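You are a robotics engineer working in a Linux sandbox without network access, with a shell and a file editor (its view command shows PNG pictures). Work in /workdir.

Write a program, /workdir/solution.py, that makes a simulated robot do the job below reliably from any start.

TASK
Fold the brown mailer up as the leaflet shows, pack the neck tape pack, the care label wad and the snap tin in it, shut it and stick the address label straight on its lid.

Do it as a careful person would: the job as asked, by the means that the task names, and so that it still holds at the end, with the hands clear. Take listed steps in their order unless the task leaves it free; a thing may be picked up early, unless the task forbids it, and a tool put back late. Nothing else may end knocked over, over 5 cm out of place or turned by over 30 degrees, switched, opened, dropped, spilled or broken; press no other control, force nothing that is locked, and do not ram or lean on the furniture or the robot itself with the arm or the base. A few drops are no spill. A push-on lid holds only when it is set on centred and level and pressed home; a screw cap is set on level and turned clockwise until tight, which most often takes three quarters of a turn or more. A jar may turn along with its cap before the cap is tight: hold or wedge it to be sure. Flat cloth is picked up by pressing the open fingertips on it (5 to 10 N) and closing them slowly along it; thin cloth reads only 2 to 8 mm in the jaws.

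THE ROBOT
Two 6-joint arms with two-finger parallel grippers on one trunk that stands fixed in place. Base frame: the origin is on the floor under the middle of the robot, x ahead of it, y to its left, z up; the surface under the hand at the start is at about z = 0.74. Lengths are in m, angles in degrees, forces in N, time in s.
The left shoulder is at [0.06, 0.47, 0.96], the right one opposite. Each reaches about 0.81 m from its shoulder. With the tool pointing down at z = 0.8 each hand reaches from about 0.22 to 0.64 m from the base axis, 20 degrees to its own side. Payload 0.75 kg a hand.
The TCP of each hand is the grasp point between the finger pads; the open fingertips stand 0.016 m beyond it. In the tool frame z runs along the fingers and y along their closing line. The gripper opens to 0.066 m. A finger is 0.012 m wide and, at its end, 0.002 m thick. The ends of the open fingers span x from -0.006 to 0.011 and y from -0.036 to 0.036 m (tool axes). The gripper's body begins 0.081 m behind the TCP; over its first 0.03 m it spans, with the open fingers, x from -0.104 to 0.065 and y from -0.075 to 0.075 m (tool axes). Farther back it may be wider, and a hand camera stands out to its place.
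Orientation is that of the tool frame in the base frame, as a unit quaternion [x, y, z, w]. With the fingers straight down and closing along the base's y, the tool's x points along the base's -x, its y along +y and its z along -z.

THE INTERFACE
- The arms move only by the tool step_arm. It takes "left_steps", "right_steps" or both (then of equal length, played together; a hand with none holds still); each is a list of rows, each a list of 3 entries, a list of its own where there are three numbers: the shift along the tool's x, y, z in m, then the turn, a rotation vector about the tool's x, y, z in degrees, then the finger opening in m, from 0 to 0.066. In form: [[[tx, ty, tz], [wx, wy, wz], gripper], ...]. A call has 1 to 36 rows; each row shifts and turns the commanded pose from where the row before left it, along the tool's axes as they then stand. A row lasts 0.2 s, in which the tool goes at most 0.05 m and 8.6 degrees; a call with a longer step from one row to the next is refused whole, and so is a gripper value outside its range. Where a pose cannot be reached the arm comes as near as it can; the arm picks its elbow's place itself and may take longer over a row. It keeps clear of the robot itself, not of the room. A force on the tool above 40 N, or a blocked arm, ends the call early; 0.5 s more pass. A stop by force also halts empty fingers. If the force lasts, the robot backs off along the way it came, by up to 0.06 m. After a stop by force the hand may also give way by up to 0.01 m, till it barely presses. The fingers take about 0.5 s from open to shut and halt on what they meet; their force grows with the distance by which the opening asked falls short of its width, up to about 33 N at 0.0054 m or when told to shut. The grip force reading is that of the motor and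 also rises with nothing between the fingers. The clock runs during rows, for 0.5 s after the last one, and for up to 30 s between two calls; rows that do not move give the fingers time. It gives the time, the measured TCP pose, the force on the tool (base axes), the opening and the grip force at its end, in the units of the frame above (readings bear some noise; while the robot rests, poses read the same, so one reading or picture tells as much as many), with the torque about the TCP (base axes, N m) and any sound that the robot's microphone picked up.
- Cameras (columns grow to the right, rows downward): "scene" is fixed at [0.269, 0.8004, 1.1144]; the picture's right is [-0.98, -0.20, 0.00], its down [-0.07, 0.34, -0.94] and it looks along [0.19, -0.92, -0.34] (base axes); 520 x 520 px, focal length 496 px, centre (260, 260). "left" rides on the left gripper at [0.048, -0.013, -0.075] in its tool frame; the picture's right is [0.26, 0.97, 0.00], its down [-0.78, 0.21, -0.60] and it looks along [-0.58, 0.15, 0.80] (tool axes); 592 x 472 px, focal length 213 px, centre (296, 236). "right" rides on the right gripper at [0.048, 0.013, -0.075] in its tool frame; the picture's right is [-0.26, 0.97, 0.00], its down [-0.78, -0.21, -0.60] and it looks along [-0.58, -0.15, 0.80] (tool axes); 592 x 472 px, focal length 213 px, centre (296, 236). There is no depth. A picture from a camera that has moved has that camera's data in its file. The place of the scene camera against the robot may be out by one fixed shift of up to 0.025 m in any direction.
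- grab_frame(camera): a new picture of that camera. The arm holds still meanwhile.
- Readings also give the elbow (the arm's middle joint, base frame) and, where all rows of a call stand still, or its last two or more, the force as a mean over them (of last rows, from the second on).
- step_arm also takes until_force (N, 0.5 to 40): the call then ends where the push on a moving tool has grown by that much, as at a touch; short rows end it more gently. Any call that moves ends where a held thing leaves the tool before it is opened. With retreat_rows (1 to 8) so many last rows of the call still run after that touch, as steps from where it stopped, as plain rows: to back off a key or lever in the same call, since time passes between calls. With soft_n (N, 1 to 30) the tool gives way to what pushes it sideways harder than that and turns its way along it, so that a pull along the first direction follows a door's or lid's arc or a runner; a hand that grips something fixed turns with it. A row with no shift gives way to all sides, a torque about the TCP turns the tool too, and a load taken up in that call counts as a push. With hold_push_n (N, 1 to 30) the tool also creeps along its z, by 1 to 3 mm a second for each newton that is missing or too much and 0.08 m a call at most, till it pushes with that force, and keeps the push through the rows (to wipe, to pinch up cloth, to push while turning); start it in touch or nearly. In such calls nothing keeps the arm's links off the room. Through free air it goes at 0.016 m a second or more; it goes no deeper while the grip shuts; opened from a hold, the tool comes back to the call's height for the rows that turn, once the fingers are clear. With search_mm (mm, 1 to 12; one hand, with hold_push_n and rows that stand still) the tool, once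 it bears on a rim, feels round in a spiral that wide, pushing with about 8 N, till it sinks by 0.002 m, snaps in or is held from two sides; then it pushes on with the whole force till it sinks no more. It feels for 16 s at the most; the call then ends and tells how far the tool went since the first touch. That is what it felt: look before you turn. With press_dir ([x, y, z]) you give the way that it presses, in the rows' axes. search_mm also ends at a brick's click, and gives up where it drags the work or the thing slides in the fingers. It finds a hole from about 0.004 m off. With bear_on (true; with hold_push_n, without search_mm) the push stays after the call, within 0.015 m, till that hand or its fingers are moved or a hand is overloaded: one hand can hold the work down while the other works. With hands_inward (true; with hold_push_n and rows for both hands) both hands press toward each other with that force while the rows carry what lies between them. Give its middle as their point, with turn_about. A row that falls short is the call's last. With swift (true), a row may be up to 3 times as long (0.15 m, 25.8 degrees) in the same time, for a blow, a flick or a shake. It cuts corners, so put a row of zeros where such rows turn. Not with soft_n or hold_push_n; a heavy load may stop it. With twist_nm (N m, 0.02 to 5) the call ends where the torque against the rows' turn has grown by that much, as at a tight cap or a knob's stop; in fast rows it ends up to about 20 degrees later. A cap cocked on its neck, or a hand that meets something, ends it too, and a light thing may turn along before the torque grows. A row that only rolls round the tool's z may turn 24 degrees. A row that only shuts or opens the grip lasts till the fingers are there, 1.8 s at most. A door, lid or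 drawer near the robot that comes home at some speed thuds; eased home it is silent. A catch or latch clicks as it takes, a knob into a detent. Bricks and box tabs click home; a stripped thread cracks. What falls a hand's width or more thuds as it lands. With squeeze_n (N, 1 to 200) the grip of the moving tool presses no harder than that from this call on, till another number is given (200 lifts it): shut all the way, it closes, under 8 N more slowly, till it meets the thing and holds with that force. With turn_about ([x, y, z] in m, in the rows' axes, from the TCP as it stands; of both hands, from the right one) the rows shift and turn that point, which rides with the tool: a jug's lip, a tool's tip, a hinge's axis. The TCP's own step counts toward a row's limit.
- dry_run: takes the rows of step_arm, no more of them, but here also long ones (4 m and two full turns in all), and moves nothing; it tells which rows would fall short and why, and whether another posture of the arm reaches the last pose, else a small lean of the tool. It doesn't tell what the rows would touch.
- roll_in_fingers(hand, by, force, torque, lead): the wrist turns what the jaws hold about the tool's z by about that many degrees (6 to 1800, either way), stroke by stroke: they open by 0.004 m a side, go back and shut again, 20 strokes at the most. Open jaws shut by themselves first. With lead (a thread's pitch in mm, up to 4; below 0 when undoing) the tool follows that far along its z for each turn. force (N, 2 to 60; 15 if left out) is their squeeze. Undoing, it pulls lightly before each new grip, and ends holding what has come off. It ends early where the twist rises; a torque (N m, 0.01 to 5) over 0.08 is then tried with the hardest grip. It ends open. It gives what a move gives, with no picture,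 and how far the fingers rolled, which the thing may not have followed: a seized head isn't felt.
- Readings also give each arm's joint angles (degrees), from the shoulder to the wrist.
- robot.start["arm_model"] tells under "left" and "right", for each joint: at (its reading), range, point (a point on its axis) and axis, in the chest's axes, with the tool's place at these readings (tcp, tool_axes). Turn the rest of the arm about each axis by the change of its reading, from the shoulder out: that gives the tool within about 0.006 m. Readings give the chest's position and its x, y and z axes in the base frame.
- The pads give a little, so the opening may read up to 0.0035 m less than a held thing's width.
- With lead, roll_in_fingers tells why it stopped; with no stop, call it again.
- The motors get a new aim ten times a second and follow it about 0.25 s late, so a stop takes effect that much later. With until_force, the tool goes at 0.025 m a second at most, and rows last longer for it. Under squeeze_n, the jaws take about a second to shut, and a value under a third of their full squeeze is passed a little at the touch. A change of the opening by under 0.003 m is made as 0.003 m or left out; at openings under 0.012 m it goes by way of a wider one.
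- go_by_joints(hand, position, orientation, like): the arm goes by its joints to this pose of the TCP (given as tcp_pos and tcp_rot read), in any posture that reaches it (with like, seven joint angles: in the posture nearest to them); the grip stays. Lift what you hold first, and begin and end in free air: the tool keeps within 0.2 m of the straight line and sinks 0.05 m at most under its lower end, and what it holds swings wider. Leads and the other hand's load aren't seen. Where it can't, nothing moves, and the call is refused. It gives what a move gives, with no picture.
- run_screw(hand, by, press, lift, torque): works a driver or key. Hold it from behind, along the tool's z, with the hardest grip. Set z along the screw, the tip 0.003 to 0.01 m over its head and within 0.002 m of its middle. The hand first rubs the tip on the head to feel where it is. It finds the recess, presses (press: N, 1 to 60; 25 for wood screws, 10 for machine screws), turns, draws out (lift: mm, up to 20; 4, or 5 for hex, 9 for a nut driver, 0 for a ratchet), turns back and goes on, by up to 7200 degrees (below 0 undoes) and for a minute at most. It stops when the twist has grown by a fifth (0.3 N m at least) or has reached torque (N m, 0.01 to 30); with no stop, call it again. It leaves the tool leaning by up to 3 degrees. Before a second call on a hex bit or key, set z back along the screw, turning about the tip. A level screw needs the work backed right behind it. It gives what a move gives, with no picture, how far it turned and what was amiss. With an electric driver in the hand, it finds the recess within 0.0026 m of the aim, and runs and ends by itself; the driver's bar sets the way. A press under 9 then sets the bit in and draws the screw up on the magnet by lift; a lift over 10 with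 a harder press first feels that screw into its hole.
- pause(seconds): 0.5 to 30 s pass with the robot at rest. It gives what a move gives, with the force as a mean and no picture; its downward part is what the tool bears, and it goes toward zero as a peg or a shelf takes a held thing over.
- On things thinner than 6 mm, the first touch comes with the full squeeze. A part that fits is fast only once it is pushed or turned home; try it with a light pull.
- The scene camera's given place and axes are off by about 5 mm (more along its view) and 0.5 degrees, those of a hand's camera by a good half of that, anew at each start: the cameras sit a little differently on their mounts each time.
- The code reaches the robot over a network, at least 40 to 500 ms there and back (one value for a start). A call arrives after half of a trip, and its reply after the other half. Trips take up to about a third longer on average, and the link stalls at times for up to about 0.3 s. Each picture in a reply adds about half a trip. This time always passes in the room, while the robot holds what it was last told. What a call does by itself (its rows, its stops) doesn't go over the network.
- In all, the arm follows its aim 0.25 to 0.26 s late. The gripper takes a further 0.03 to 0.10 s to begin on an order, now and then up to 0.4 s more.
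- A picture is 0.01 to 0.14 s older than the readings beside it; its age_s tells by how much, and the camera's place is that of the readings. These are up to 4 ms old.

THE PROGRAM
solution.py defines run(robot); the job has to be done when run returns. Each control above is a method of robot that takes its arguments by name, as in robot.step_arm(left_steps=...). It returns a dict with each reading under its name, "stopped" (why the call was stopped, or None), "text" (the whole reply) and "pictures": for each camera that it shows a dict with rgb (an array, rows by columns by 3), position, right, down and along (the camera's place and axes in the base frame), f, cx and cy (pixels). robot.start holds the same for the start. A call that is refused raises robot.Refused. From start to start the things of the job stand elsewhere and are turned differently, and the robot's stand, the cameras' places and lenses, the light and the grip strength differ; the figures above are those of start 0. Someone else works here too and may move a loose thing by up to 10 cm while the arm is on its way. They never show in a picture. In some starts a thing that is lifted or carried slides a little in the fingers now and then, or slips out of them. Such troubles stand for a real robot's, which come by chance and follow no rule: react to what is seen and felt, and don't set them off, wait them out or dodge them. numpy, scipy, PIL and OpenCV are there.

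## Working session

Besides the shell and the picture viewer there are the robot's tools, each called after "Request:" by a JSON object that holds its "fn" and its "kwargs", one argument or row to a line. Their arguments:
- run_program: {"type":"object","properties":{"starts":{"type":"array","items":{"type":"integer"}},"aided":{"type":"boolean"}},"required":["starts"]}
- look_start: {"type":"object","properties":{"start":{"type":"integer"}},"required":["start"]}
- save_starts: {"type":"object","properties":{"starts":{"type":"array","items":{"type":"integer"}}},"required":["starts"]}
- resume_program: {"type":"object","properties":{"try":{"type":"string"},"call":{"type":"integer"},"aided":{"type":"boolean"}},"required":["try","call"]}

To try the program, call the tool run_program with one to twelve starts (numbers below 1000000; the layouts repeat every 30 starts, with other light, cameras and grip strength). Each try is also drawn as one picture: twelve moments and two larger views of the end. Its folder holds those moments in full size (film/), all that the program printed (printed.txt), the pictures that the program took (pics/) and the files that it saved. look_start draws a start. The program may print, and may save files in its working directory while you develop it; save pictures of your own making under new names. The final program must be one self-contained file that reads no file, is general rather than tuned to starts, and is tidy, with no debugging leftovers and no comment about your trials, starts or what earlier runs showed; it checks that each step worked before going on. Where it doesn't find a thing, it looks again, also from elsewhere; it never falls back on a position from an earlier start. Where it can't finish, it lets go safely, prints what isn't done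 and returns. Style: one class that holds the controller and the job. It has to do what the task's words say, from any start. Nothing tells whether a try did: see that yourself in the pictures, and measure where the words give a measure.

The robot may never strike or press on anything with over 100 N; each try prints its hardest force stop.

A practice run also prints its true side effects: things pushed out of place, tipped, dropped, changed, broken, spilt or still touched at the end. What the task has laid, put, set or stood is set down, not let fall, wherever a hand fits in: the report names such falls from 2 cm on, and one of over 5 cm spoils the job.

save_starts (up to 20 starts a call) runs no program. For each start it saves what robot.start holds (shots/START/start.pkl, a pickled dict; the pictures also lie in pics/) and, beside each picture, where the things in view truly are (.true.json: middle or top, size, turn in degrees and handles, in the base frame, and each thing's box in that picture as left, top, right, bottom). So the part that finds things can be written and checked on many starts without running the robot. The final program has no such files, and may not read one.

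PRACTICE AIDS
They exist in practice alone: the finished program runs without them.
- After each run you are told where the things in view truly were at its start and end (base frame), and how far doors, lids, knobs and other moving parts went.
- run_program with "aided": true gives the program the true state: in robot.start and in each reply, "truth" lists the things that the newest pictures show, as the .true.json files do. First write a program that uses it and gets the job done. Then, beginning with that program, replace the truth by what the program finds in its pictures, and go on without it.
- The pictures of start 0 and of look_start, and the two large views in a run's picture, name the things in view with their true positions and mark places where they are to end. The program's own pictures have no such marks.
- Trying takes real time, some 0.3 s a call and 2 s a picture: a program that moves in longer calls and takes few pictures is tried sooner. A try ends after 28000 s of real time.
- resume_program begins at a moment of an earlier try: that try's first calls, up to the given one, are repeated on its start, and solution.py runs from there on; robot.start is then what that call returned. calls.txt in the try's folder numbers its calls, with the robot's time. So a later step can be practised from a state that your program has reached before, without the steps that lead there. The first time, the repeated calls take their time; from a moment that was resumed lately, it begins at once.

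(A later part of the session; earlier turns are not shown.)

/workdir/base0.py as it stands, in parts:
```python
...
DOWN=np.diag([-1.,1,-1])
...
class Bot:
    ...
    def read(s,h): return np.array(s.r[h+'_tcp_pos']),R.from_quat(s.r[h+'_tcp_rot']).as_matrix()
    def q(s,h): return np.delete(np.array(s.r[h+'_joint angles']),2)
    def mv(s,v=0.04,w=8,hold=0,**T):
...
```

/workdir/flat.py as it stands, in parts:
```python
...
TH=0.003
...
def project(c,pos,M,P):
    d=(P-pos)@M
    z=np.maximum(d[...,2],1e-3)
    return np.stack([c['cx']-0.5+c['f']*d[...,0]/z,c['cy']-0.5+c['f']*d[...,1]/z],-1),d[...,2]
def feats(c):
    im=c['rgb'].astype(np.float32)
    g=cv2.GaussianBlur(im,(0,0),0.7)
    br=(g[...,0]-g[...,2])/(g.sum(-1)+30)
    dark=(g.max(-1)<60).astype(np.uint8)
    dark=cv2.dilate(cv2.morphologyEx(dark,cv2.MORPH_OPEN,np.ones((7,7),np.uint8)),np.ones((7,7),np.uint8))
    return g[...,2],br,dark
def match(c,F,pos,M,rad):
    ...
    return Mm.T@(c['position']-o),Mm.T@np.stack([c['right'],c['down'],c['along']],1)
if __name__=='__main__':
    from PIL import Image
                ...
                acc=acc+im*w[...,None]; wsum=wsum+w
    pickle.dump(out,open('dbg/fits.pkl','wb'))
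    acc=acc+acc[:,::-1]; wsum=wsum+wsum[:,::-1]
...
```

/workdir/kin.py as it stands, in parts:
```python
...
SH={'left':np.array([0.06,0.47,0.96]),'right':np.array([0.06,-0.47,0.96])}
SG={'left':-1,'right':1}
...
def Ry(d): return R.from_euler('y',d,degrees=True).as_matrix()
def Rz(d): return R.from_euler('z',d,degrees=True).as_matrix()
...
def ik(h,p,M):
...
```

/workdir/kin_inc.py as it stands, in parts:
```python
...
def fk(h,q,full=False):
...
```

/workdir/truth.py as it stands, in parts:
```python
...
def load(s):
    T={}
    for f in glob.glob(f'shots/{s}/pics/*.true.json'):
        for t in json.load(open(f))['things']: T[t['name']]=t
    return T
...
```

View /workdir/dbg/a.png

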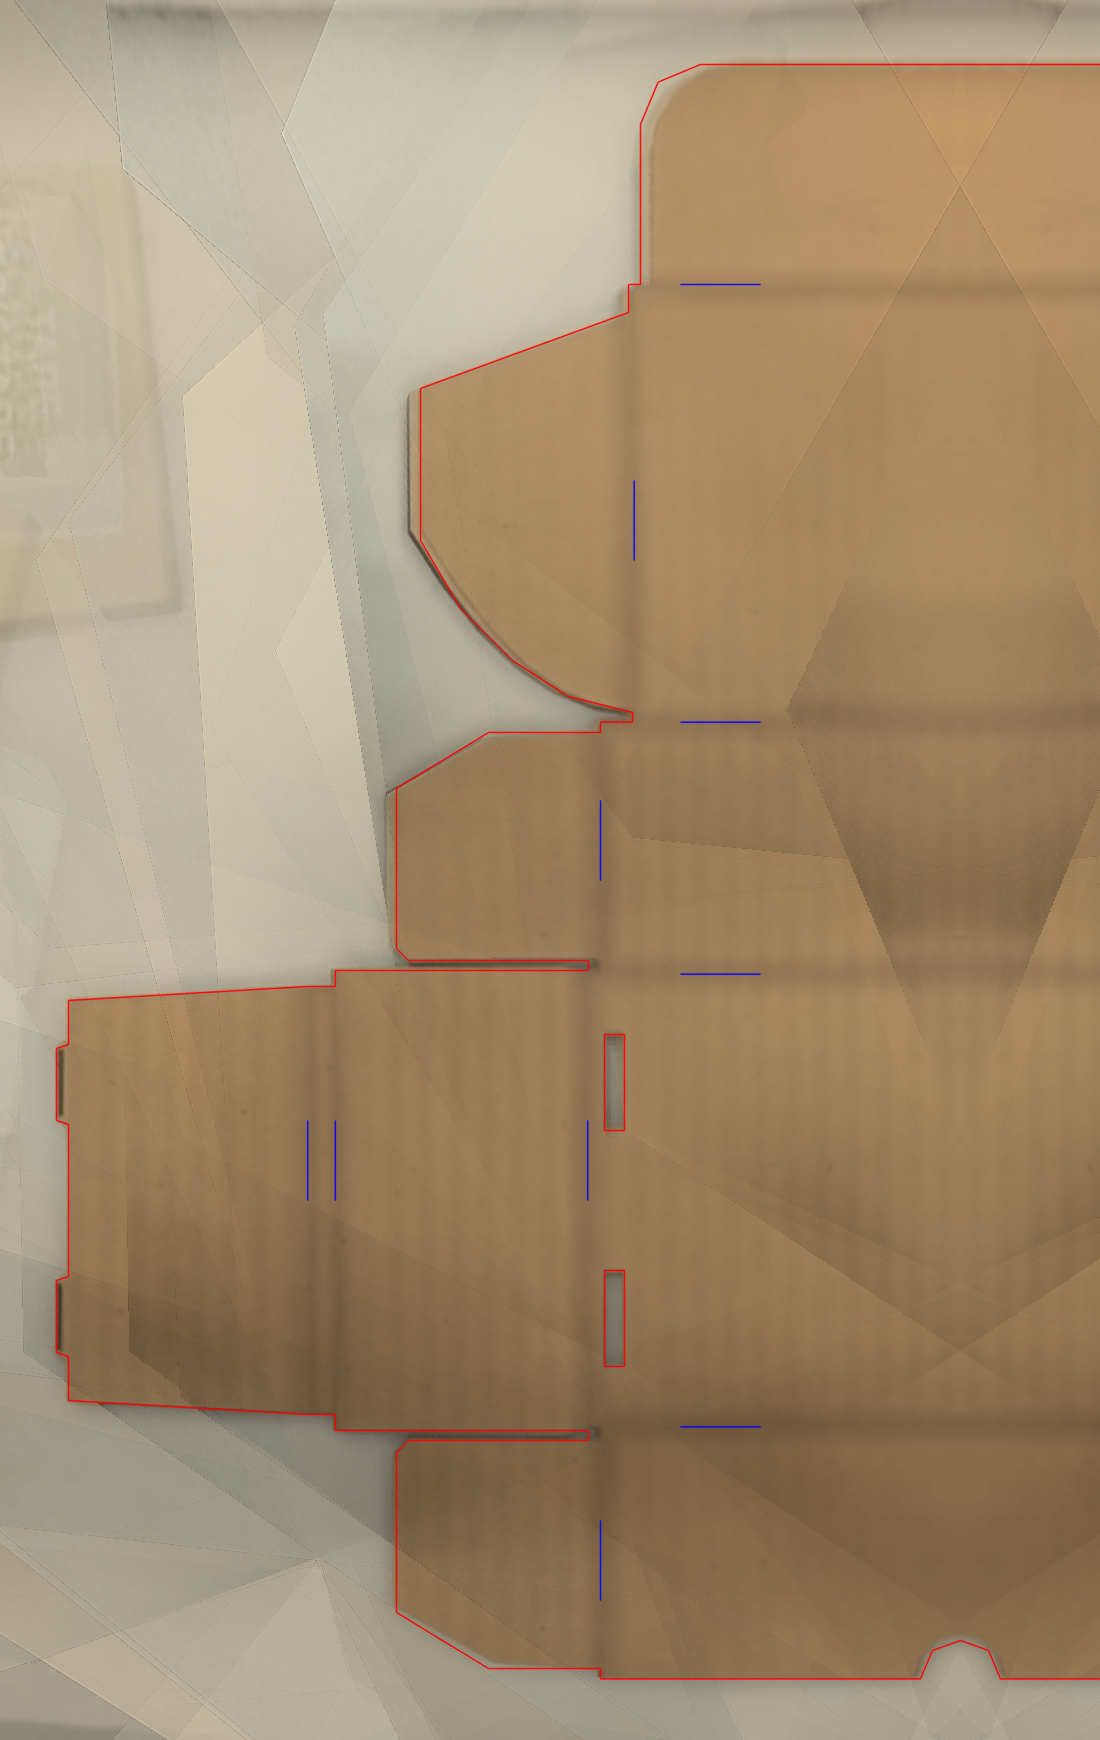

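```bash
cd /workdir; cat > ba.py <<'E'
import numpy as np, pickle, cv2, flat
from flat import *
from scipy.optimize import least_squares
names=dict(notch=10.3,fw=119.6,eartop=116.7,earc1=118,earc2=102.5,earend=142.3,earbot=59.7,ow=57.3,iw0=53.3,iw1=50,iwend=223,tab=225.6,tab0=20,tab1=38,
 w1=100,w1u=126.5,w2=113,w2u=136,w3=125.5,w3u=149,wend=137,wu0=166,wu1=202,wu2=221.5,tv=77.3,tend=283.5,s0=17.5,s1=41.5,sv0=84,sv1=89)
def half(g):
    G=type('G',(),g); n=G.notch
    ear=[(G.earbot,93),(G.earbot,G.earend-3),(G.earbot+3,G.earend),(G.earc2,G.earend),(G.eartop,G.earc1),(G.eartop,90)]
    side=[(G.ow,93),(G.ow,156.3),(G.iw0,156.3),(G.iw0,163.2),(G.iw1,G.iwend),(G.tab1+1,G.iwend),(G.tab1,G.tab),(G.tab0,G.tab),(G.tab0-1,G.iwend)]
    ng=lambda L:[(-a,b) for a,b in L]
    return np.array([(-119.6+n,0),(-119.6+n*.707,n*.707),(-119.6,n),(-G.fw,90)]+ng(ear[::-1])+ng(side)+side[::-1]+ear+[(119.6,90),(119.6,82),(122,82),(G.w1u,G.w1),(G.w2u,G.w2),(G.w3u,G.w3),(G.wu0,G.wend),(G.wu1,G.wend),(G.wu2,83),(229,83),(229,G.tv),(G.tend-18,G.tv),(G.tend-5.3,G.tv-5.3),(G.tend,G.tv-18),(G.tend,0)])/1000
def polys(g):
    H=half(g); out=[np.vstack([H,(H*[1,-1])[-2:0:-1]])]
    for su in (1,-1):
        for sv in (1,-1):
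            Q=np.array([(g['s0'],g['sv0']),(g['s1'],g['sv0']),(g['s1'],g['sv1']),(g['s0'],g['sv1'])])/1000*[su,sv]
            out.append(Q if su*sv>0 else Q[::-1])
    return out
def edges(g): 
    P=polys(g); return np.vstack(P),np.vstack([np.roll(p,-1,0) for p in P])
A,B=edges(names); ei=[];et=[]
for i,(a,b) in enumerate(zip(A,B)):
    L=np.linalg.norm(b-a)
    if L<0.006: continue
    for x in np.linspace(0.002,L-0.002,max(1,int(L/0.003))):
        p=a+(b-a)*x/L
        if 0.056<abs(p[0])<0.061 and abs(p[1])<0.144: continue
        ei.append(i); et.append(x/L)
ei=np.array(ei); et=np.array(et)[:,None]
def pts(g):
    A,B=edges(g); t=(B-A)[ei]; t/=np.linalg.norm(t,axis=1,keepdims=True)
    return A[ei]+(B-A)[ei]*et,np.c_[-t[:,1],t[:,0]]
CR=[((u,v),(1,0)) for u in (-0.0566,0.0566,0.1196,0.229) for v in np.arange(-0.07,0.0701,0.004)]+[((u,s*0.0932),(0,1)) for s in (1,-1) for u in np.r_[-0.012:0.0121:0.004,0.048,-0.048]]+[((s2*u,s*0.09),(0,1)) for s in (1,-1) for s2 in (1,-1) for u in np.arange(0.068,0.112,0.004)]+[((u,s*0.0816),(0,1)) for s in (1,-1) for u in np.arange(0.135,0.215,0.004)]
CP=np.array([c[0] for c in CR]); CN=np.array([c[1] for c in CR])
def creases(c,pos,M):
    g=c['rgb'].astype(np.float32).sum(-1); s=np.arange(-0.008,0.00801,0.00025)
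    T=CN[:,::-1]; acc=0
    for k in (-0.002,-0.001,0,0.001,0.002):
        Q=CP[:,None]+CN[:,None]*s[None,:,None]+T[:,None]*k; uv,z=project(c,pos,M,np.concatenate([Q,0*Q[...,:1]+TH],-1))
        acc=acc+map_coordinates(g,[uv[...,1],uv[...,0]],order=1,cval=0)/5
    from scipy.ndimage import gaussian_filter1d
    d2=gaussian_filter1d(np.log(acc+1),7,axis=1,order=2)[:,20:-20]; i=d2.argmax(1)
    span=np.linalg.norm(uv[:,0]-uv[:,-1],axis=1)
    ok=(acc.min(1)>200)&(i>0)&(i<d2.shape[1]-1)&(span>9)&(z.min(1)>0.03)&(d2.max(1)>3e-4)
    r=np.arange(len(i)); n=uv[:,-1]-uv[:,0]; n/=span[:,None]+1e-9
    return np.c_[CP,0*CP[:,0]+TH][ok],uv[r,i+20][ok],n[ok]
if __name__=='__main__':
    F=pickle.load(open('dbg/fits.pkl','rb')); F=[f for f in F if f['good']]
    keys=[k for k in names if k not in('notch','tab0','tab1','w1u','w2u','w3u','wu0','fw')]; g=dict(names)
    for it in range(4):
        flat.PTS,flat.NRM=pts(g)
        H=np.eye(len(keys))*0.5; b=np.zeros(len(keys)); back=[]
        dP=[(pts({**g,k:g[k]+0.1})[0]-flat.PTS)/0.1 for k in keys]
        for f in F:
            c=f['e']['pic']; pos,M=f['pose']
            P,uv,n,idx=match(c,feats(c),pos,M,3); m=len(P)
            P2,uv2,n2=creases(c,pos,M); P=np.vstack([P,P2]); uv=np.vstack([uv,uv2]); n=np.vstack([n,n2])
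            res=lambda x,P=P:((project(c,pos+x[:3],R.from_rotvec(x[3:]).as_matrix()@M,P)[0]-uv)*n).sum(1)
            r=res(np.zeros(6)); Jc=np.stack([(res(e*1e-5)-r)/1e-5 for e in np.eye(6)],1)
            Jg=np.stack([(res(np.zeros(6),P+0.1*np.vstack([np.c_[d[idx],np.zeros(m)],0*P2]))-r)/0.1 for d in dP],1)
            w=1/(1+(r/0.6)**2)
            Ac=np.linalg.inv(Jc.T@(Jc*w[:,None])); X=Jc.T@(Jg*w[:,None]); bc=Jc.T@(w*r)
            H+=Jg.T@(Jg*w[:,None])-X.T@Ac@X; b+=Jg.T@(w*r)-X.T@Ac@bc; back.append((Ac,X,bc,np.median(abs(r[:m])),np.median(abs(r[m:])) if len(r)>m else np.nan))
        dg=-np.linalg.solve(H,b)
        for k,d in zip(keys,dg): g[k]+=d
        for f,(Ac,X,bc,_,_) in zip(F,back):
            x=-Ac@(bc+X@dg); pos,M=f['pose']; f['pose']=(pos+x[:3],R.from_rotvec(x[3:]).as_matrix()@M); f['C']=Ac*0.5**2*4
        print(it,np.nanmean([b[3:] for b in back],0),abs(dg).max())
    print({k:round(float(v),1) for k,v in g.items()})
    pickle.dump(F,open('dbg/fits2.pkl','wb'))
E
python3 ba.py
```

```text
0 [0.40373736 1.01403746] 2.4100694998100156
1 [0.20598106 0.68169628] 0.5593204688342092
2 [0.16908215 0.61926075] 0.17067284436884025
3 [0.16194093 0.59658589] 0.0692741106049546
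{'notch': 10.3, 'fw': 119.6, 'eartop': 116.8, 'earc1': 115.9, 'earc2': 101.8, 'earend': 142.7, 'earbot': 59.7, 'ow': 58.1, 'iw0': 53.9, 'iw1': 51.0, 'iwend': 224.7, 'tab': 227.5, 'tab0': 20.0, 'tab1': 38.0, 'w1': 98.3, 'w1u': 126.5, 'w2': 111.6, 'w2u': 136.0, 'w3': 122.8, 'w3u': 149.0, 'wend': 136.3, 'wu0': 166.0, 'wu1': 204.2, 'wu2': 223.1, 'tv': 77.6, 'tend': 286.7, 's0': 17.5, 's1': 41.5, 'sv0': 84.6, 'sv1': 89.3}
```

```bash
cd /workdir; cat > kfit.py <<'E'
import numpy as np, pickle
from kin import *
from scipy.optimize import least_squares
np.set_printoptions(linewidth=200,suppress=True,precision=2)
F=pickle.load(open('dbg/fits2.pkl','rb'))
def frames(h,q):
    s=SG[h]; M0=Rz(s*q[0]); M1=M0@Ry(q[1]); e=SH[h]+M1@np.array([0.06,0,0.3]); M2=M1@Ry(q[2]); w=e+M2[:,2]*L2
    M3=M2@Rz(s*q[3]); M4=M3@Ry(q[4]); M5=M4@Rz(s*q[5])
    ax=np.array([s*M0[:,2],M1[:,1],M2[:,1],s*M3[:,2],M4[:,1],s*M5[:,2]]); pt=np.array([SH[h],SH[h],e,w,w,w])
    return ax,pt,e,w,w+M5[:,2]*L3,M5
def grav(h,q):
    ax,pt,e,w,p,M=frames(h,q)
    bodies=[(1,0.8,(SH[h]+e)/2*0.5+e*0.5),(2,0.75,(e+w)/2),(4,0.75,w+M[:,2]*0.085)]
    return np.array([sum(np.cross(c-pt[j],[0,0,-9.8*m])@ax[j] for k,m,c in bodies if k>=j) for j in range(6)])
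def model(h,f,x,use):
    rd=f['e']['read']; c=f['e']['pic']
    p=np.array(rd[h+'_tcp_pos']); M=R.from_quat(rd[h+'_tcp_rot']).as_matrix(); q=np.delete(rd[h+'_joint angles'],2)
    Mc=np.stack([c['right'],c['down'],c['along']],1)
    ax,pt,*_=frames(h,q); tau=grav(h,q)
    qc=min(ik(h,*f['e']['cmd'][h]),key=lambda a:abs(a-q).sum())
    dq=x[:6]+x[12:18]*tau+x[18:24]*np.tanh(tau/0.05)+x[24:30]*(qc-q)
    dq=np.radians(dq)
    w=dq@ax+np.radians(M@x[9:12]+x[30:33])
    t=(np.cross(ax,c['position']-pt)*dq[:,None]).sum(0)+M@x[6:9]/1000+np.cross(np.radians(x[30:33]),c['position']-SH[h])+x[33:36]/1000
    return c['position']+t,R.from_rotvec(w).as_matrix()@Mc
for name,sig in [('off+mount',[2]*6+[3]*3+[.4]*3+[1e-3]*18+[1e-3]*6),('+flex',[2]*6+[3]*3+[.4]*3+[1]*6+[1e-3]*12+[1e-3]*6),('+play',[2]*6+[3]*3+[.4]*3+[1]*6+[1]*6+[1e-3]*6+[1e-3]*6),('+dir',[2]*6+[3]*3+[.4]*3+[1]*6+[1]*6+[1]*6+[1e-3]*6),('+base',[2]*6+[3]*3+[.4]*3+[1]*6+[1]*6+[1e-3]*6+[1,1,1,3,3,3])]:
  print('==',name)
  for s in (0,5,4):
    Fs=[f for f in F if f['s']==s]; m=Fs[0]['m']; sig=np.array(sig)
    def res(X,raw=False):
        out=[];rw=[]
        Mm=Rz(m['yaw']+90+X[72]); o=np.array([m['centre'][0]+X[73]/1000,m['centre'][1]+X[74]/1000,0.74])
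        for f in Fs:
            h=f['e']['cam']; x=X[:36] if h=='left' else X[36:72]
            p,M=model(h,f,x,None); p=Mm.T@(p-o); M=Mm.T@M
            d=np.r_[p-f['pose'][0],R.from_matrix(M@f['pose'][1].T).as_rotvec()]
            C=f['C']+np.diag([0.0003]*3+[0.001]*3)**2
            out.append(np.linalg.solve(np.linalg.cholesky(C),d))
            rw.append(np.r_[1000*(d[:3]+np.cross(d[3:],M[:,2]*0.1)),np.degrees(d[3:])])
        if raw: return np.array(rw)
        return np.r_[np.concatenate(out),X[:72]/np.r_[sig,sig],X[72:]/0.3]
    r=least_squares(res,np.zeros(75),x_scale=np.r_[sig,sig,1,1,1],max_nfev=4)
    print(s,len(Fs),'cost',round(r.cost),'rms',res(r.x,True).std(0))
    if name in('+play',):
        for k in (0,36): print('   off',r.x[k:k+6],'mount',r.x[k+6:k+12],'flex',r.x[k+12:k+18],'play',r.x[k+18:k+24])
E
time python3 kfit.py
```

```text
== off+mount
0 29 cost 95 rms [0.44 0.49 0.49 0.1  0.1  0.08]
5 31 cost 117 rms [0.4  0.61 0.45 0.12 0.09 0.09]
4 31 cost 197 rms [0.75 0.69 0.59 0.2  0.12 0.09]
== +flex
0 29 cost 82 rms [0.46 0.43 0.47 0.09 0.09 0.07]
5 31 cost 107 rms [0.4  0.63 0.4  0.11 0.1  0.08]
4 31 cost 177 rms [0.72 0.68 0.56 0.2  0.13 0.08]
== +play
0 29 cost 81 rms [0.46 0.43 0.47 0.09 0.09 0.07]
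   off [ 0.99  0.4  -0.27 -1.87 -0.6  -1.73] mount [ 2.98 -0.31 -2.01 -0.14  0.05  0.07] flex [ 0.    0.01 -0.08 -0.08 -0.05  0.  ] play [ 0.    0.1  -0.07  0.02 -0.    0.  ]
   off [-0.45  0.51  0.13 -0.12  1.45 -1.25] mount [-2.15 -2.18 -0.63  0.2  -0.13 -0.04] flex [-0.   -0.02 -0.22 -0.3  -0.21 -0.  ] play [ 0.    0.13  0.03 -0.05  0.04 -0.  ]
5 31 cost 107 rms [0.41 0.63 0.4  0.11 0.1  0.08]
   off [ 0.4  -0.19  0.34 -0.72 -0.65  2.42] mount [ 0.42 -1.81 -3.25  0.3  -0.1  -0.04] flex [-0.    0.02 -0.13  0.56  0.11  0.  ] play [-0.   -0.05  0.09 -0.04  0.01 -0.  ]
   off [-0.36 -0.45  0.07  1.83 -0.37 -2.85] mount [-0.79  1.05  1.22 -0.   -0.1  -0.13] flex [-0.    0.03 -0.03  0.35  0.24  0.  ] play [-0.   -0.11  0.02  0.01 -0.03  0.  ]
4 31 cost 177 rms [0.72 0.68 0.55 0.2  0.13 0.08]
   off [ 1.38 -0.18  0.2  -2.14 -2.14  1.1 ] mount [ 2.03 -2.52 -4.31  0.06 -0.07  0.01] flex [ 0.    0.03  0.06  0.28 -0.68  0.  ] play [-0.   -0.04  0.05  0.01  0.04 -0.  ]
   off [-0.06  0.62 -0.09 -1.13  0.66  2.6 ] mount [-1.54  2.77 -1.68  0.19  0.21  0.05] flex [ 0.   -0.03 -0.08 -0.48 -0.1  -0.  ] play [-0.    0.15 -0.02 -0.02  0.    0.  ]
== +dir
0 29 cost 72 rms [0.44 0.42 0.45 0.09 0.09 0.06]
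5 31 cost 101 rms [0.42 0.62 0.37 0.12 0.09 0.08]
4 31 cost 163 rms [0.69 0.67 0.56 0.18 0.13 0.08]
== +base
0 29 cost 37 rms [0.32 0.35 0.23 0.09 0.09 0.07]
5 31 cost 50 rms [0.38 0.41 0.3  0.12 0.08 0.07]
4 31 cost 45 rms [0.43 0.44 0.27 0.12 0.12 0.05]
real	1m39.134s
user	1m43.764s
sys	0m0.133s
```

```bash
cd /workdir; cat > e3.py <<'E'
def run(robot):
    b=Bot(robot)
    out=open('out.txt','w')
    np.set_printoptions(linewidth=200,suppress=True,precision=1)
    h='left'
    p=np.array([0.36,0.08,0.80]); M=Rz(-45)@Ry(-15)@DOWN
    b.mv(left=(p+[0,0,0.1],M,0),right=(np.array([0.3,-0.4,1.02]),DOWN,0))
    def go(d,tag,**k):
        b.mv(left=(p+np.array(d)/1000,M,0),**k)
        qc=ik(h,*b.cmd[h])[0]
        print(tag,d,'at',(b.read(h)[0]-p)*1000,'qerr',b.q(h)-qc,'F',b.r[h+'_wrist_force'],b.r['time_s'],file=out)
    go([0,0,0],'down')
    for i in range(3): go([0,0,0],'stay')
    for z in (3,6,9,12,15,18,21,24,27,30,27,24,21,18,15,12,9,6,3,0): go([0,0,z],'z')
    for i in range(2):
        go([0,0,60],'big'); go([0,0,0],'big')
    for i in range(2):
        go([0,0,60],'slow',v=0.004); go([0,0,0],'slow',v=0.004)
    for r in (3,6,9,12,15,12,9,6,3,0,-3,-6,-3,0): go([r*0.6,-r*0.8,0],'rad')
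    go([0,0,0],'stay',hold=30)
    for z in (-30,-35,-40,-44,-48,-52,-56,-60,-64,-68,-72,-76,-70,-64,-58,-52,-46,-40,-34,-28,-20,0): go([0,0,z],'touch',v=0.004)
    go([0,0,60],'big'); go([0,0,0],'big')
E
cat kin_inc.py base0.py e3.py > solution.py
```

```text
(no output)
```

Request:
{"fn": "run_program", "kwargs": {
  "starts": [5]
}}

```text
start 5: the program ran to its end; ended at 95 s after 72 calls; force stops 1, the hardest at 40 N; side effects: none; picture: runs/006_start5/film.png
truly, at the start (base frame, m): brown mailer middle [0.35, 0.013, 0.741], turned -90.0 degrees; neck tape pack middle [0.432, 0.344, 0.756], turned 131.0 degrees; brown mailer inside top [0.354, 0.013, 0.743], turned -90.0 degrees; care label wad middle [0.531, 0.441, 0.757], turned 138.0 degrees; snap tin middle [0.48, 0.397, 0.757], turned 134.0 degrees; address label middle [0.355, -0.283, 0.816], turned -94.0 degrees; brown mailer front wall middle [0.263, 0.013, 0.741], turned to 0.0 degrees (shut 90.0, open 0.0); brown mailer right front ear middle [0.263, -0.102, 0.741], turned to -0.0 degrees (shut 90.0, open 0.0); trim board middle [0.481, 0.392, 0.744], turned 134.0 degrees; brown mailer right outer wall middle [0.35, -0.112, 0.741], turned to -0.0 degrees (shut 90.0, open 0.0); brown mailer left front ear middle [0.264, 0.128, 0.741], turned to -0.0 degrees (shut 90.0, open 0.0); brown mailer right wall top middle [0.35, -0.147, 0.741], turned to 0.0 degrees (shut 90.0, open 0.0); brown mailer back wall middle [0.439, 0.013, 0.741], turned to -0.0 degrees (shut 90.0, open 0.0); brown mailer left outer wall middle [0.351, 0.138, 0.741], turned to -0.0 degrees (shut 90.0, open 0.0); brown mailer right back ear middle [0.437, -0.102, 0.741], turned to 0.0 degrees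 (shut 90.0, open 0.0); brown mailer right inner wall middle [0.35, -0.181, 0.741], turned to 0.0 degrees (shut 90.0, open 0.0)
truly, at the end (base frame, m): brown mailer middle [0.357, 0.005, 0.742], turned -90.0 degrees; neck tape pack middle [0.432, 0.344, 0.756], turned 131.0 degrees; brown mailer inside top [0.361, 0.005, 0.743], turned -90.0 degrees; care label wad middle [0.531, 0.441, 0.757], turned 138.0 degrees; snap tin middle [0.48, 0.397, 0.757], turned 134.0 degrees; address label middle [0.355, -0.283, 0.816], turned -94.0 degrees; brown mailer left outer wall middle [0.357, 0.13, 0.742], turned to 0.0 degrees (shut 90.0, open 0.0); brown mailer left back ear middle [0.444, 0.12, 0.742], turned to 0.1 degrees (shut 90.0, open 0.0); brown mailer left wall top middle [0.358, 0.165, 0.742], turned to 0.0 degrees (shut 90.0, open 0.0); brown mailer back wall middle [0.445, 0.005, 0.742], turned to -0.0 degrees (shut 90.0, open 0.0); brown mailer left front ear middle [0.271, 0.121, 0.742], turned to 0.0 degrees (shut 90.0, open 0.0); brown mailer front wall middle [0.269, 0.006, 0.742], turned to 0.0 degrees (shut 90.0, open 0.0); brown mailer left inner wall middle [0.358, 0.2, 0.742], turned to 0.0 degrees (shut 90.0, open 0.0); brown mailer left lid wing middle [0.532, 0.11, 0.742], turned to 0.0 degrees (shut 90.0, open 0.0); brown mailer lid middle [0.531, 0.005, 0.741], turned to 0.0 degrees (shut 90.0, open 0.0); brown mailer right outer wall middle [0.356, -0.12, 0.742], turned to 0.1 degrees (shut 90.0, open 0.0)
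truly, parts that move: brown mailer front wall turns from 90 (shut) to 0 (open) degrees: 0 at the start, 0 to 0 on the way, 0 at the end; brown mailer right front ear turns from 90 (shut) to 0 (open) degrees: -0 at the start, -0 to -0 on the way, -0 at the end; brown mailer right outer wall turns from 90 (shut) to 0 (open) degrees: -0 at the start, -0 to 0.1 on the way, 0.1 at the end; brown mailer left front ear turns from 90 (shut) to 0 (open) degrees: -0 at the start, -0 to -0 on the way, 0 at the end; brown mailer right wall top turns from 90 (shut) to 0 (open) degrees: 0 at the start, 0 to 0 on the way, 0 at the end; brown mailer back wall turns from 90 (shut) to 0 (open) degrees: -0 at the start, -0 to -0 on the way, -0 at the end; brown mailer left outer wall turns from 90 (shut) to 0 (open) degrees: -0 at the start, -0 to -0 on the way, 0 at the end; brown mailer right back ear turns from 90 (shut) to 0 (open) degrees: 0 at the start, 0 to 0 on the way, 0 at the end
STOP stopped in row 1 (left hand): the force on the tool passed its limit at 40 N (the readings are from after the stop); the commanded pose is now the measured one
```

```bash
cd /workdir; cat runs/006_start5/out.txt
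```

```text
down [0, 0, 0] at [ 3.7 -3.6  4.3] qerr [ 0.1  0.2 -1.2 -1.   0.7  0.6] F [1.4, -3.0, 2.3] 4.0
stay [0, 0, 0] at [ 4.1 -3.6  2.6] qerr [ 0.1  0.4 -1.2 -1.   0.5  0.7] F [0.1, -1.9, 3.4] 4.9
stay [0, 0, 0] at [ 4.  -3.4  2.3] qerr [ 0.1  0.4 -1.1 -1.   0.4  0.7] F [1.2, -1.2, 2.9] 5.8
stay [0, 0, 0] at [ 3.7 -3.   2.1] qerr [ 0.1  0.4 -1.1 -1.   0.4  0.7] F [0.6, -1.2, 3.5] 6.7
z [0, 0, 3] at [ 3.6 -2.7  1.9] qerr [ 0.1  0.8 -1.1 -1.1 -0.   0.8] F [1.5, -2.8, 1.1] 7.6
z [0, 0, 6] at [ 3.2 -1.9  1.1] qerr [ 0.1  1.1 -0.9 -1.1 -0.1  0.8] F [1.9, -3.3, -0.5] 8.6
z [0, 0, 9] at [ 2.7 -0.1  0.8] qerr [ 0.1  1.5 -0.8 -1.1 -0.2  0.8] F [2.6, -4.6, -1.8] 9.5
z [0, 0, 12] at [1.8 1.7 0.4] qerr [-0.   1.8 -0.7 -1.2 -0.1  0.7] F [2.9, -4.3, -3.2] 10.4
z [0, 0, 15] at [1.1 2.7 0.1] qerr [-0.   2.2 -0.5 -1.1 -0.1  0.7] F [3.5, -5.6, -4.9] 11.4
z [0, 0, 18] at [1.  3.1 3.2] qerr [-0.   2.1 -0.4 -1.1 -0.1  0.8] F [3.5, -4.3, -4.2] 12.3
z [0, 0, 21] at [0.1 4.4 4.5] qerr [-0.   2.2 -0.3 -1.2  0.   0.7] F [0.9, -0.9, -4.9] 13.3
z [0, 0, 24] at [0.  4.7 8.1] qerr [-0.   2.1 -0.3 -1.1  0.1  0.7] F [-0.6, -0.7, -5.1] 14.2
z [0, 0, 27] at [-0.3  4.9 11.5] qerr [-0.   2.  -0.2 -1.   0.1  0.6] F [-0.4, -1.5, -5.5] 15.1
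z [0, 0, 30] at [-0.2  5.2 14. ] qerr [-0.   2.  -0.1 -1.1  0.   0.5] F [0.1, -0.9, -4.9] 16.0
z [0, 0, 27] at [ 0.3  5.2 14.6] qerr [-0.1  1.7 -0.3 -1.   0.4  0.5] F [-1.5, 0.2, -2.7] 17.0
z [0, 0, 24] at [ 0.7  4.6 15. ] qerr [-0.1  1.3 -0.4 -1.   0.8  0.5] F [-0.7, 0.3, -1.7] 17.9
z [0, 0, 21] at [ 1.7  3.5 15.2] qerr [-0.1  0.9 -0.5 -1.   0.9  0.4] F [-1.0, 1.4, 0.0] 18.8
z [0, 0, 18] at [ 3.1  1.6 16.1] qerr [-0.1  0.6 -0.6 -0.9  0.7  0.3] F [3.0, -3.9, 1.1] 19.7
z [0, 0, 15] at [ 3.8  0.3 16. ] qerr [-0.1  0.3 -0.7 -0.9  0.6  0.3] F [1.2, -3.2, 1.5] 20.6
z [0, 0, 12] at [ 3.8  0.5 15.4] qerr [-0.1 -0.1 -0.6 -1.   0.5  0.4] F [1.7, -2.9, 2.7] 21.6
z [0, 0, 9] at [ 4.3  0.1 13.2] qerr [-0.1 -0.1 -0.6 -0.9  0.5  0.5] F [1.5, -0.3, 2.7] 22.5
z [0, 0, 6] at [ 4.2 -0.1 11.7] qerr [-0.1 -0.4 -0.6 -1.   0.5  0.5] F [1.3, -3.1, 3.1] 23.4
z [0, 0, 3] at [ 4.4 -0.1  8.8] qerr [-0.1 -0.3 -0.6 -1.   0.5  0.6] F [2.3, -2.0, 3.3] 24.4
z [0, 0, 0] at [3.8 0.3 4.5] qerr [-0.1 -0.2 -0.6 -1.   0.7  0.5] F [0.0, 1.0, 2.5] 25.3
big [0, 0, 60] at [-0.6  5.6 41.9] qerr [-0.   2.   0.3 -1.2 -0.4  0.9] F [-0.7, 1.6, -4.6] 26.4
big [0, 0, 0] at [ 3.6 -1.1  6.9] qerr [-0.  -0.5 -0.7 -1.   0.8  0.7] F [1.9, -1.8, 4.0] 27.5
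big [0, 0, 60] at [-1.3  5.1 42.9] qerr [ 0.1  1.9  0.3 -1.3 -0.2  1.1] F [0.6, 1.4, -4.8] 28.6
big [0, 0, 0] at [ 3.7 -1.7  5.8] qerr [-0.  -0.2 -0.8 -1.   0.7  0.6] F [1.1, -2.4, 3.5] 29.8
slow [0, 0, 60] at [-1.1  5.7 42.7] qerr [-0.   2.   0.2 -1.2 -0.1  0.9] F [0.0, 1.6, -5.2] 33.7
slow [0, 0, 0] at [ 3.8 -1.8  5.3] qerr [-0.  -0.2 -0.8 -1.   0.6  0.8] F [1.3, -2.0, 1.8] 37.6
slow [0, 0, 60] at [-1.2  5.5 42.4] qerr [-0.   2.   0.2 -1.1 -0.1  0.6] F [-1.4, 1.4, -4.4] 41.5
slow [0, 0, 0] at [ 3.  -0.5  6.2] qerr [-0.  -0.5 -0.4 -1.   0.5  0.7] F [2.1, -2.0, 3.0] 45.4
rad [1.7999999999999998, -2.4000000000000004, 0] at [2.8 0.2 3.4] qerr [ 0.  -0.6  0.4 -1.1  0.1  0.8] F [-4.6, 6.7, 1.1] 46.3
rad [3.5999999999999996, -4.800000000000001, 0] at [ 4.2 -1.7  1.5] qerr [ 0.  -0.5  0.5 -1.1 -0.1  0.8] F [-6.3, 7.6, 1.8] 47.2
rad [5.3999999999999995, -7.2, 0] at [ 6.2 -4.1  2.1] qerr [ 0.  -0.5  0.5 -1.1  0.   0.7] F [-6.2, 7.7, 1.5] 48.1
rad [7.199999999999999, -9.600000000000001, 0] at [ 8.1 -6.5  1.8] qerr [ 0.  -0.5  0.4 -1.2  0.   0.8] F [-5.0, 8.3, 0.8] 49.1
rad [9.0, -12.0, 0] at [10.4 -9.3  1.2] qerr [ 0.  -0.3  0.3 -1.2  0.   0.8] F [-6.6, 7.4, 0.4] 50.0
rad [7.199999999999999, -9.600000000000001, 0] at [10.5 -9.4  1.2] qerr [ 0.   0.2 -0.6 -1.2  0.4  0.8] F [0.4, -1.6, 0.7] 50.9
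rad [5.3999999999999995, -7.2, 0] at [ 8.1 -6.5 -2. ] qerr [ 0.   0.7 -0.8 -1.1  0.6  0.7] F [3.4, -5.1, -0.3] 51.8
rad [3.5999999999999996, -4.800000000000001, 0] at [ 5.4 -2.9 -6. ] qerr [ 0.   1.1 -0.8 -1.1  0.6  0.7] F [5.2, -6.7, 0.0] 52.7
rad [1.7999999999999998, -2.4000000000000004, 0] at [  2.6   0.8 -10.3] qerr [ 0.   1.5 -0.6 -1.1  0.4  0.7] F [5.6, -7.6, -2.7] 53.6
rad [0.0, 0.0, 0] at [  0.4   3.9 -12.6] qerr [-0.   1.8 -0.7 -1.   0.5  0.6] F [6.2, -8.5, -3.4] 54.7
rad [-1.7999999999999998, 2.4000000000000004, 0] at [ -1.5   6.3 -12.3] qerr [-0.   1.7 -0.6 -1.   0.5  0.7] F [6.0, -7.9, -3.5] 55.6
rad [-3.5999999999999996, 4.800000000000001, 0] at [ -3.4   9.  -13. ] qerr [-0.   1.9 -0.6 -1.1  0.4  0.7] F [5.5, -8.3, -3.3] 56.5
rad [-1.7999999999999998, 2.4000000000000004, 0] at [ -3.4   9.  -12.9] qerr [-0.   1.3  0.3 -1.1 -0.   0.8] F [-1.0, 0.6, -3.7] 57.4
rad [0.0, 0.0, 0] at [-1.2  5.7 -9.5] qerr [-0.   0.9  0.4 -1.1 -0.1  0.8] F [-3.0, 3.8, -2.7] 58.3
stay [0, 0, 0] at [ 0.2  3.8 -7.3] qerr [-0.   0.9 -0.  -1.1  0.1  0.8] F [-0.8, 1.5, -1.4] 65.2
touch [0, 0, -30] at [  2.5   0.3 -25.3] qerr [-0.  -0.4 -0.4 -1.1  0.7  0.8] F [-1.2, 1.1, 2.8] 67.5
touch [0, 0, -35] at [  2.7   0.4 -30.3] qerr [-0.  -0.4 -0.4 -1.1  0.6  0.7] F [-1.4, 0.2, 3.7] 68.6
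touch [0, 0, -40] at [  2.4   1.1 -36.4] qerr [-0.  -0.3 -0.3 -1.1  0.7  0.6] F [-1.9, 3.2, 3.0] 69.7
touch [0, 0, -44] at [  2.8   0.8 -39.5] qerr [-0.1 -0.4 -0.3 -1.1  0.8  0.6] F [-3.9, 4.2, 5.8] 70.8
touch [0, 0, -48] at [  3.4   0.1 -39.8] qerr [-0.1 -0.9 -0.3 -1.1  0.9  0.7] F [-4.1, 5.2, 9.5] 72.0
touch [0, 0, -52] at [  4.6  -1.5 -39.9] qerr [-0.1 -1.3 -0.2 -1.2  0.8  0.6] F [-3.7, 4.7, 14.0] 73.0
touch [0, 0, -56] at [  5.3  -2.2 -39.7] qerr [-0.1 -1.8 -0.2 -1.2  0.9  0.6] F [-5.7, 7.4, 18.8] 74.2
touch [0, 0, -60] at [  6.4  -3.3 -39.7] qerr [-0.1 -2.3 -0.2 -1.3  0.9  0.7] F [-8.3, 10.0, 23.8] 75.3
touch [0, 0, -64] at [  7.   -4.2 -39.9] qerr [-0.1 -2.8 -0.2 -1.3  1.1  0.7] F [-11.4, 11.1, 26.7] 76.4
touch [0, 0, -68] at [  8.4  -5.7 -39.9] qerr [-0.1 -3.2 -0.1 -1.3  0.9  0.6] F [-8.8, 11.0, 29.5] 77.5
touch [0, 0, -72] at [  9.2  -7.8 -39.4] qerr [-0.1 -3.8 -0.1 -1.   0.8  0.4] F [-1.1, 1.0, 0.1] 78.9
touch [0, 0, -76] at [  9.5  -7.9 -39.3] qerr [-0.1 -4.4  0.  -0.9  1.3  0.2] F [-3.5, 3.5, 2.1] 80.0
touch [0, 0, -70] at [  9.5  -7.9 -39.3] qerr [-0.1 -3.5 -0.1 -1.   0.6  0.3] F [0.1, -1.1, -1.1] 81.2
touch [0, 0, -64] at [  8.4  -6.2 -39.4] qerr [-0.1 -2.7 -0.3 -1.1  0.5  0.5] F [2.1, -2.3, -2.8] 82.3
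touch [0, 0, -58] at [  7.7  -5.2 -36.5] qerr [-0.1 -2.3 -0.4 -1.1  0.6  0.6] F [4.6, -5.8, -4.5] 83.4
touch [0, 0, -52] at [  7.   -5.2 -31.1] qerr [-0.1 -2.2 -0.3 -1.   0.5  0.3] F [3.9, -7.2, -4.8] 84.7
touch [0, 0, -46] at [  6.4  -3.9 -26.4] qerr [-0.1 -2.1 -0.2 -0.9  0.5  0.2] F [3.1, -4.1, -4.2] 85.8
touch [0, 0, -40] at [  6.7  -3.9 -19. ] qerr [-0.1 -2.3 -0.2 -1.   0.6  0.3] F [3.7, -5.5, -4.1] 86.9
touch [0, 0, -34] at [  6.3  -3.4 -12.8] qerr [-0.1 -2.3 -0.3 -1.   0.7  0.3] F [2.1, -4.0, -4.5] 88.0
touch [0, 0, -28] at [ 6.4 -3.3 -6.6] qerr [-0.1 -2.4 -0.2 -1.   0.7  0.4] F [3.9, -4.5, -3.9] 89.1
touch [0, 0, -20] at [ 5.7 -2.5  1.2] qerr [-0.1 -2.4 -0.2 -0.9  0.7  0.4] F [3.3, -3.1, -4.3] 90.4
touch [0, 0, 0] at [ 4.2 -0.4 18.1] qerr [-0.1 -2.2  0.1 -0.9  0.6  0.3] F [0.2, 0.2, -4.1] 92.3
big [0, 0, 60] at [ 1.3  0.4 76.5] qerr [ 0.1 -2.   0.1 -1.   0.5  0.6] F [-0.1, 1.3, -4.0] 93.4
big [0, 0, 0] at [ 6.3 -8.8 40.9] qerr [ 0.3 -4.4 -0.8 -0.9  1.5  0.7] F [2.7, -2.4, 2.6] 94.5
```

```bash
cd /workdir; cat > e4.py <<'E'
def run(robot):
    b=Bot(robot)
    rng=np.random.default_rng(2)
    L=[]
    t0=time.time()
    P={h:np.array([0.33,-SG[h]*0.3,1.0]) for h in SH}
    for h in SH:
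        b.r=robot.go_by_joints(hand=h,position=P[h].tolist(),orientation=[0,1,0,0]); b.cmd[h]=(P[h],DOWN)
    for i in range(40):
        T={};Q={}
        for h in SH:
            q0=ik(h,*b.cmd[h])[0]
            while True:
                q=q0+rng.choice([-1,1],6)*rng.uniform(3,12,6)
                p,M=fk(h,q)
                if 0.25<p[0]<0.55 and 0.14<-SG[h]*p[1]<0.5 and 0.86<p[2]<1.0 and M[2,2]<-0.5 and q[2]>25 and q[4]>20 and abs(q[3])<70 and abs(q[5])<120: break
                if rng.random()<0.002: q0=q0+(np.array([35,20,80,0,70,30])-q0)*0.2
            T[h]=(p,M,0); Q[h]=q
        q0={h:ik(h,*b.cmd[h])[0] for h in SH}
        b.mv(v=0.015,w=3,**T)
        for h in SH: L.append((h,q0[h],Q[h],b.q(h),b.r[h+'_wrist_force'],b.r[h+'_torque']))
    pickle.dump(L,open('log.pkl','wb')); print('real',t0,time.time()-t0)
E
cat kin_inc.py base0.py e4.py > solution.py
```

```text
(no output)
```

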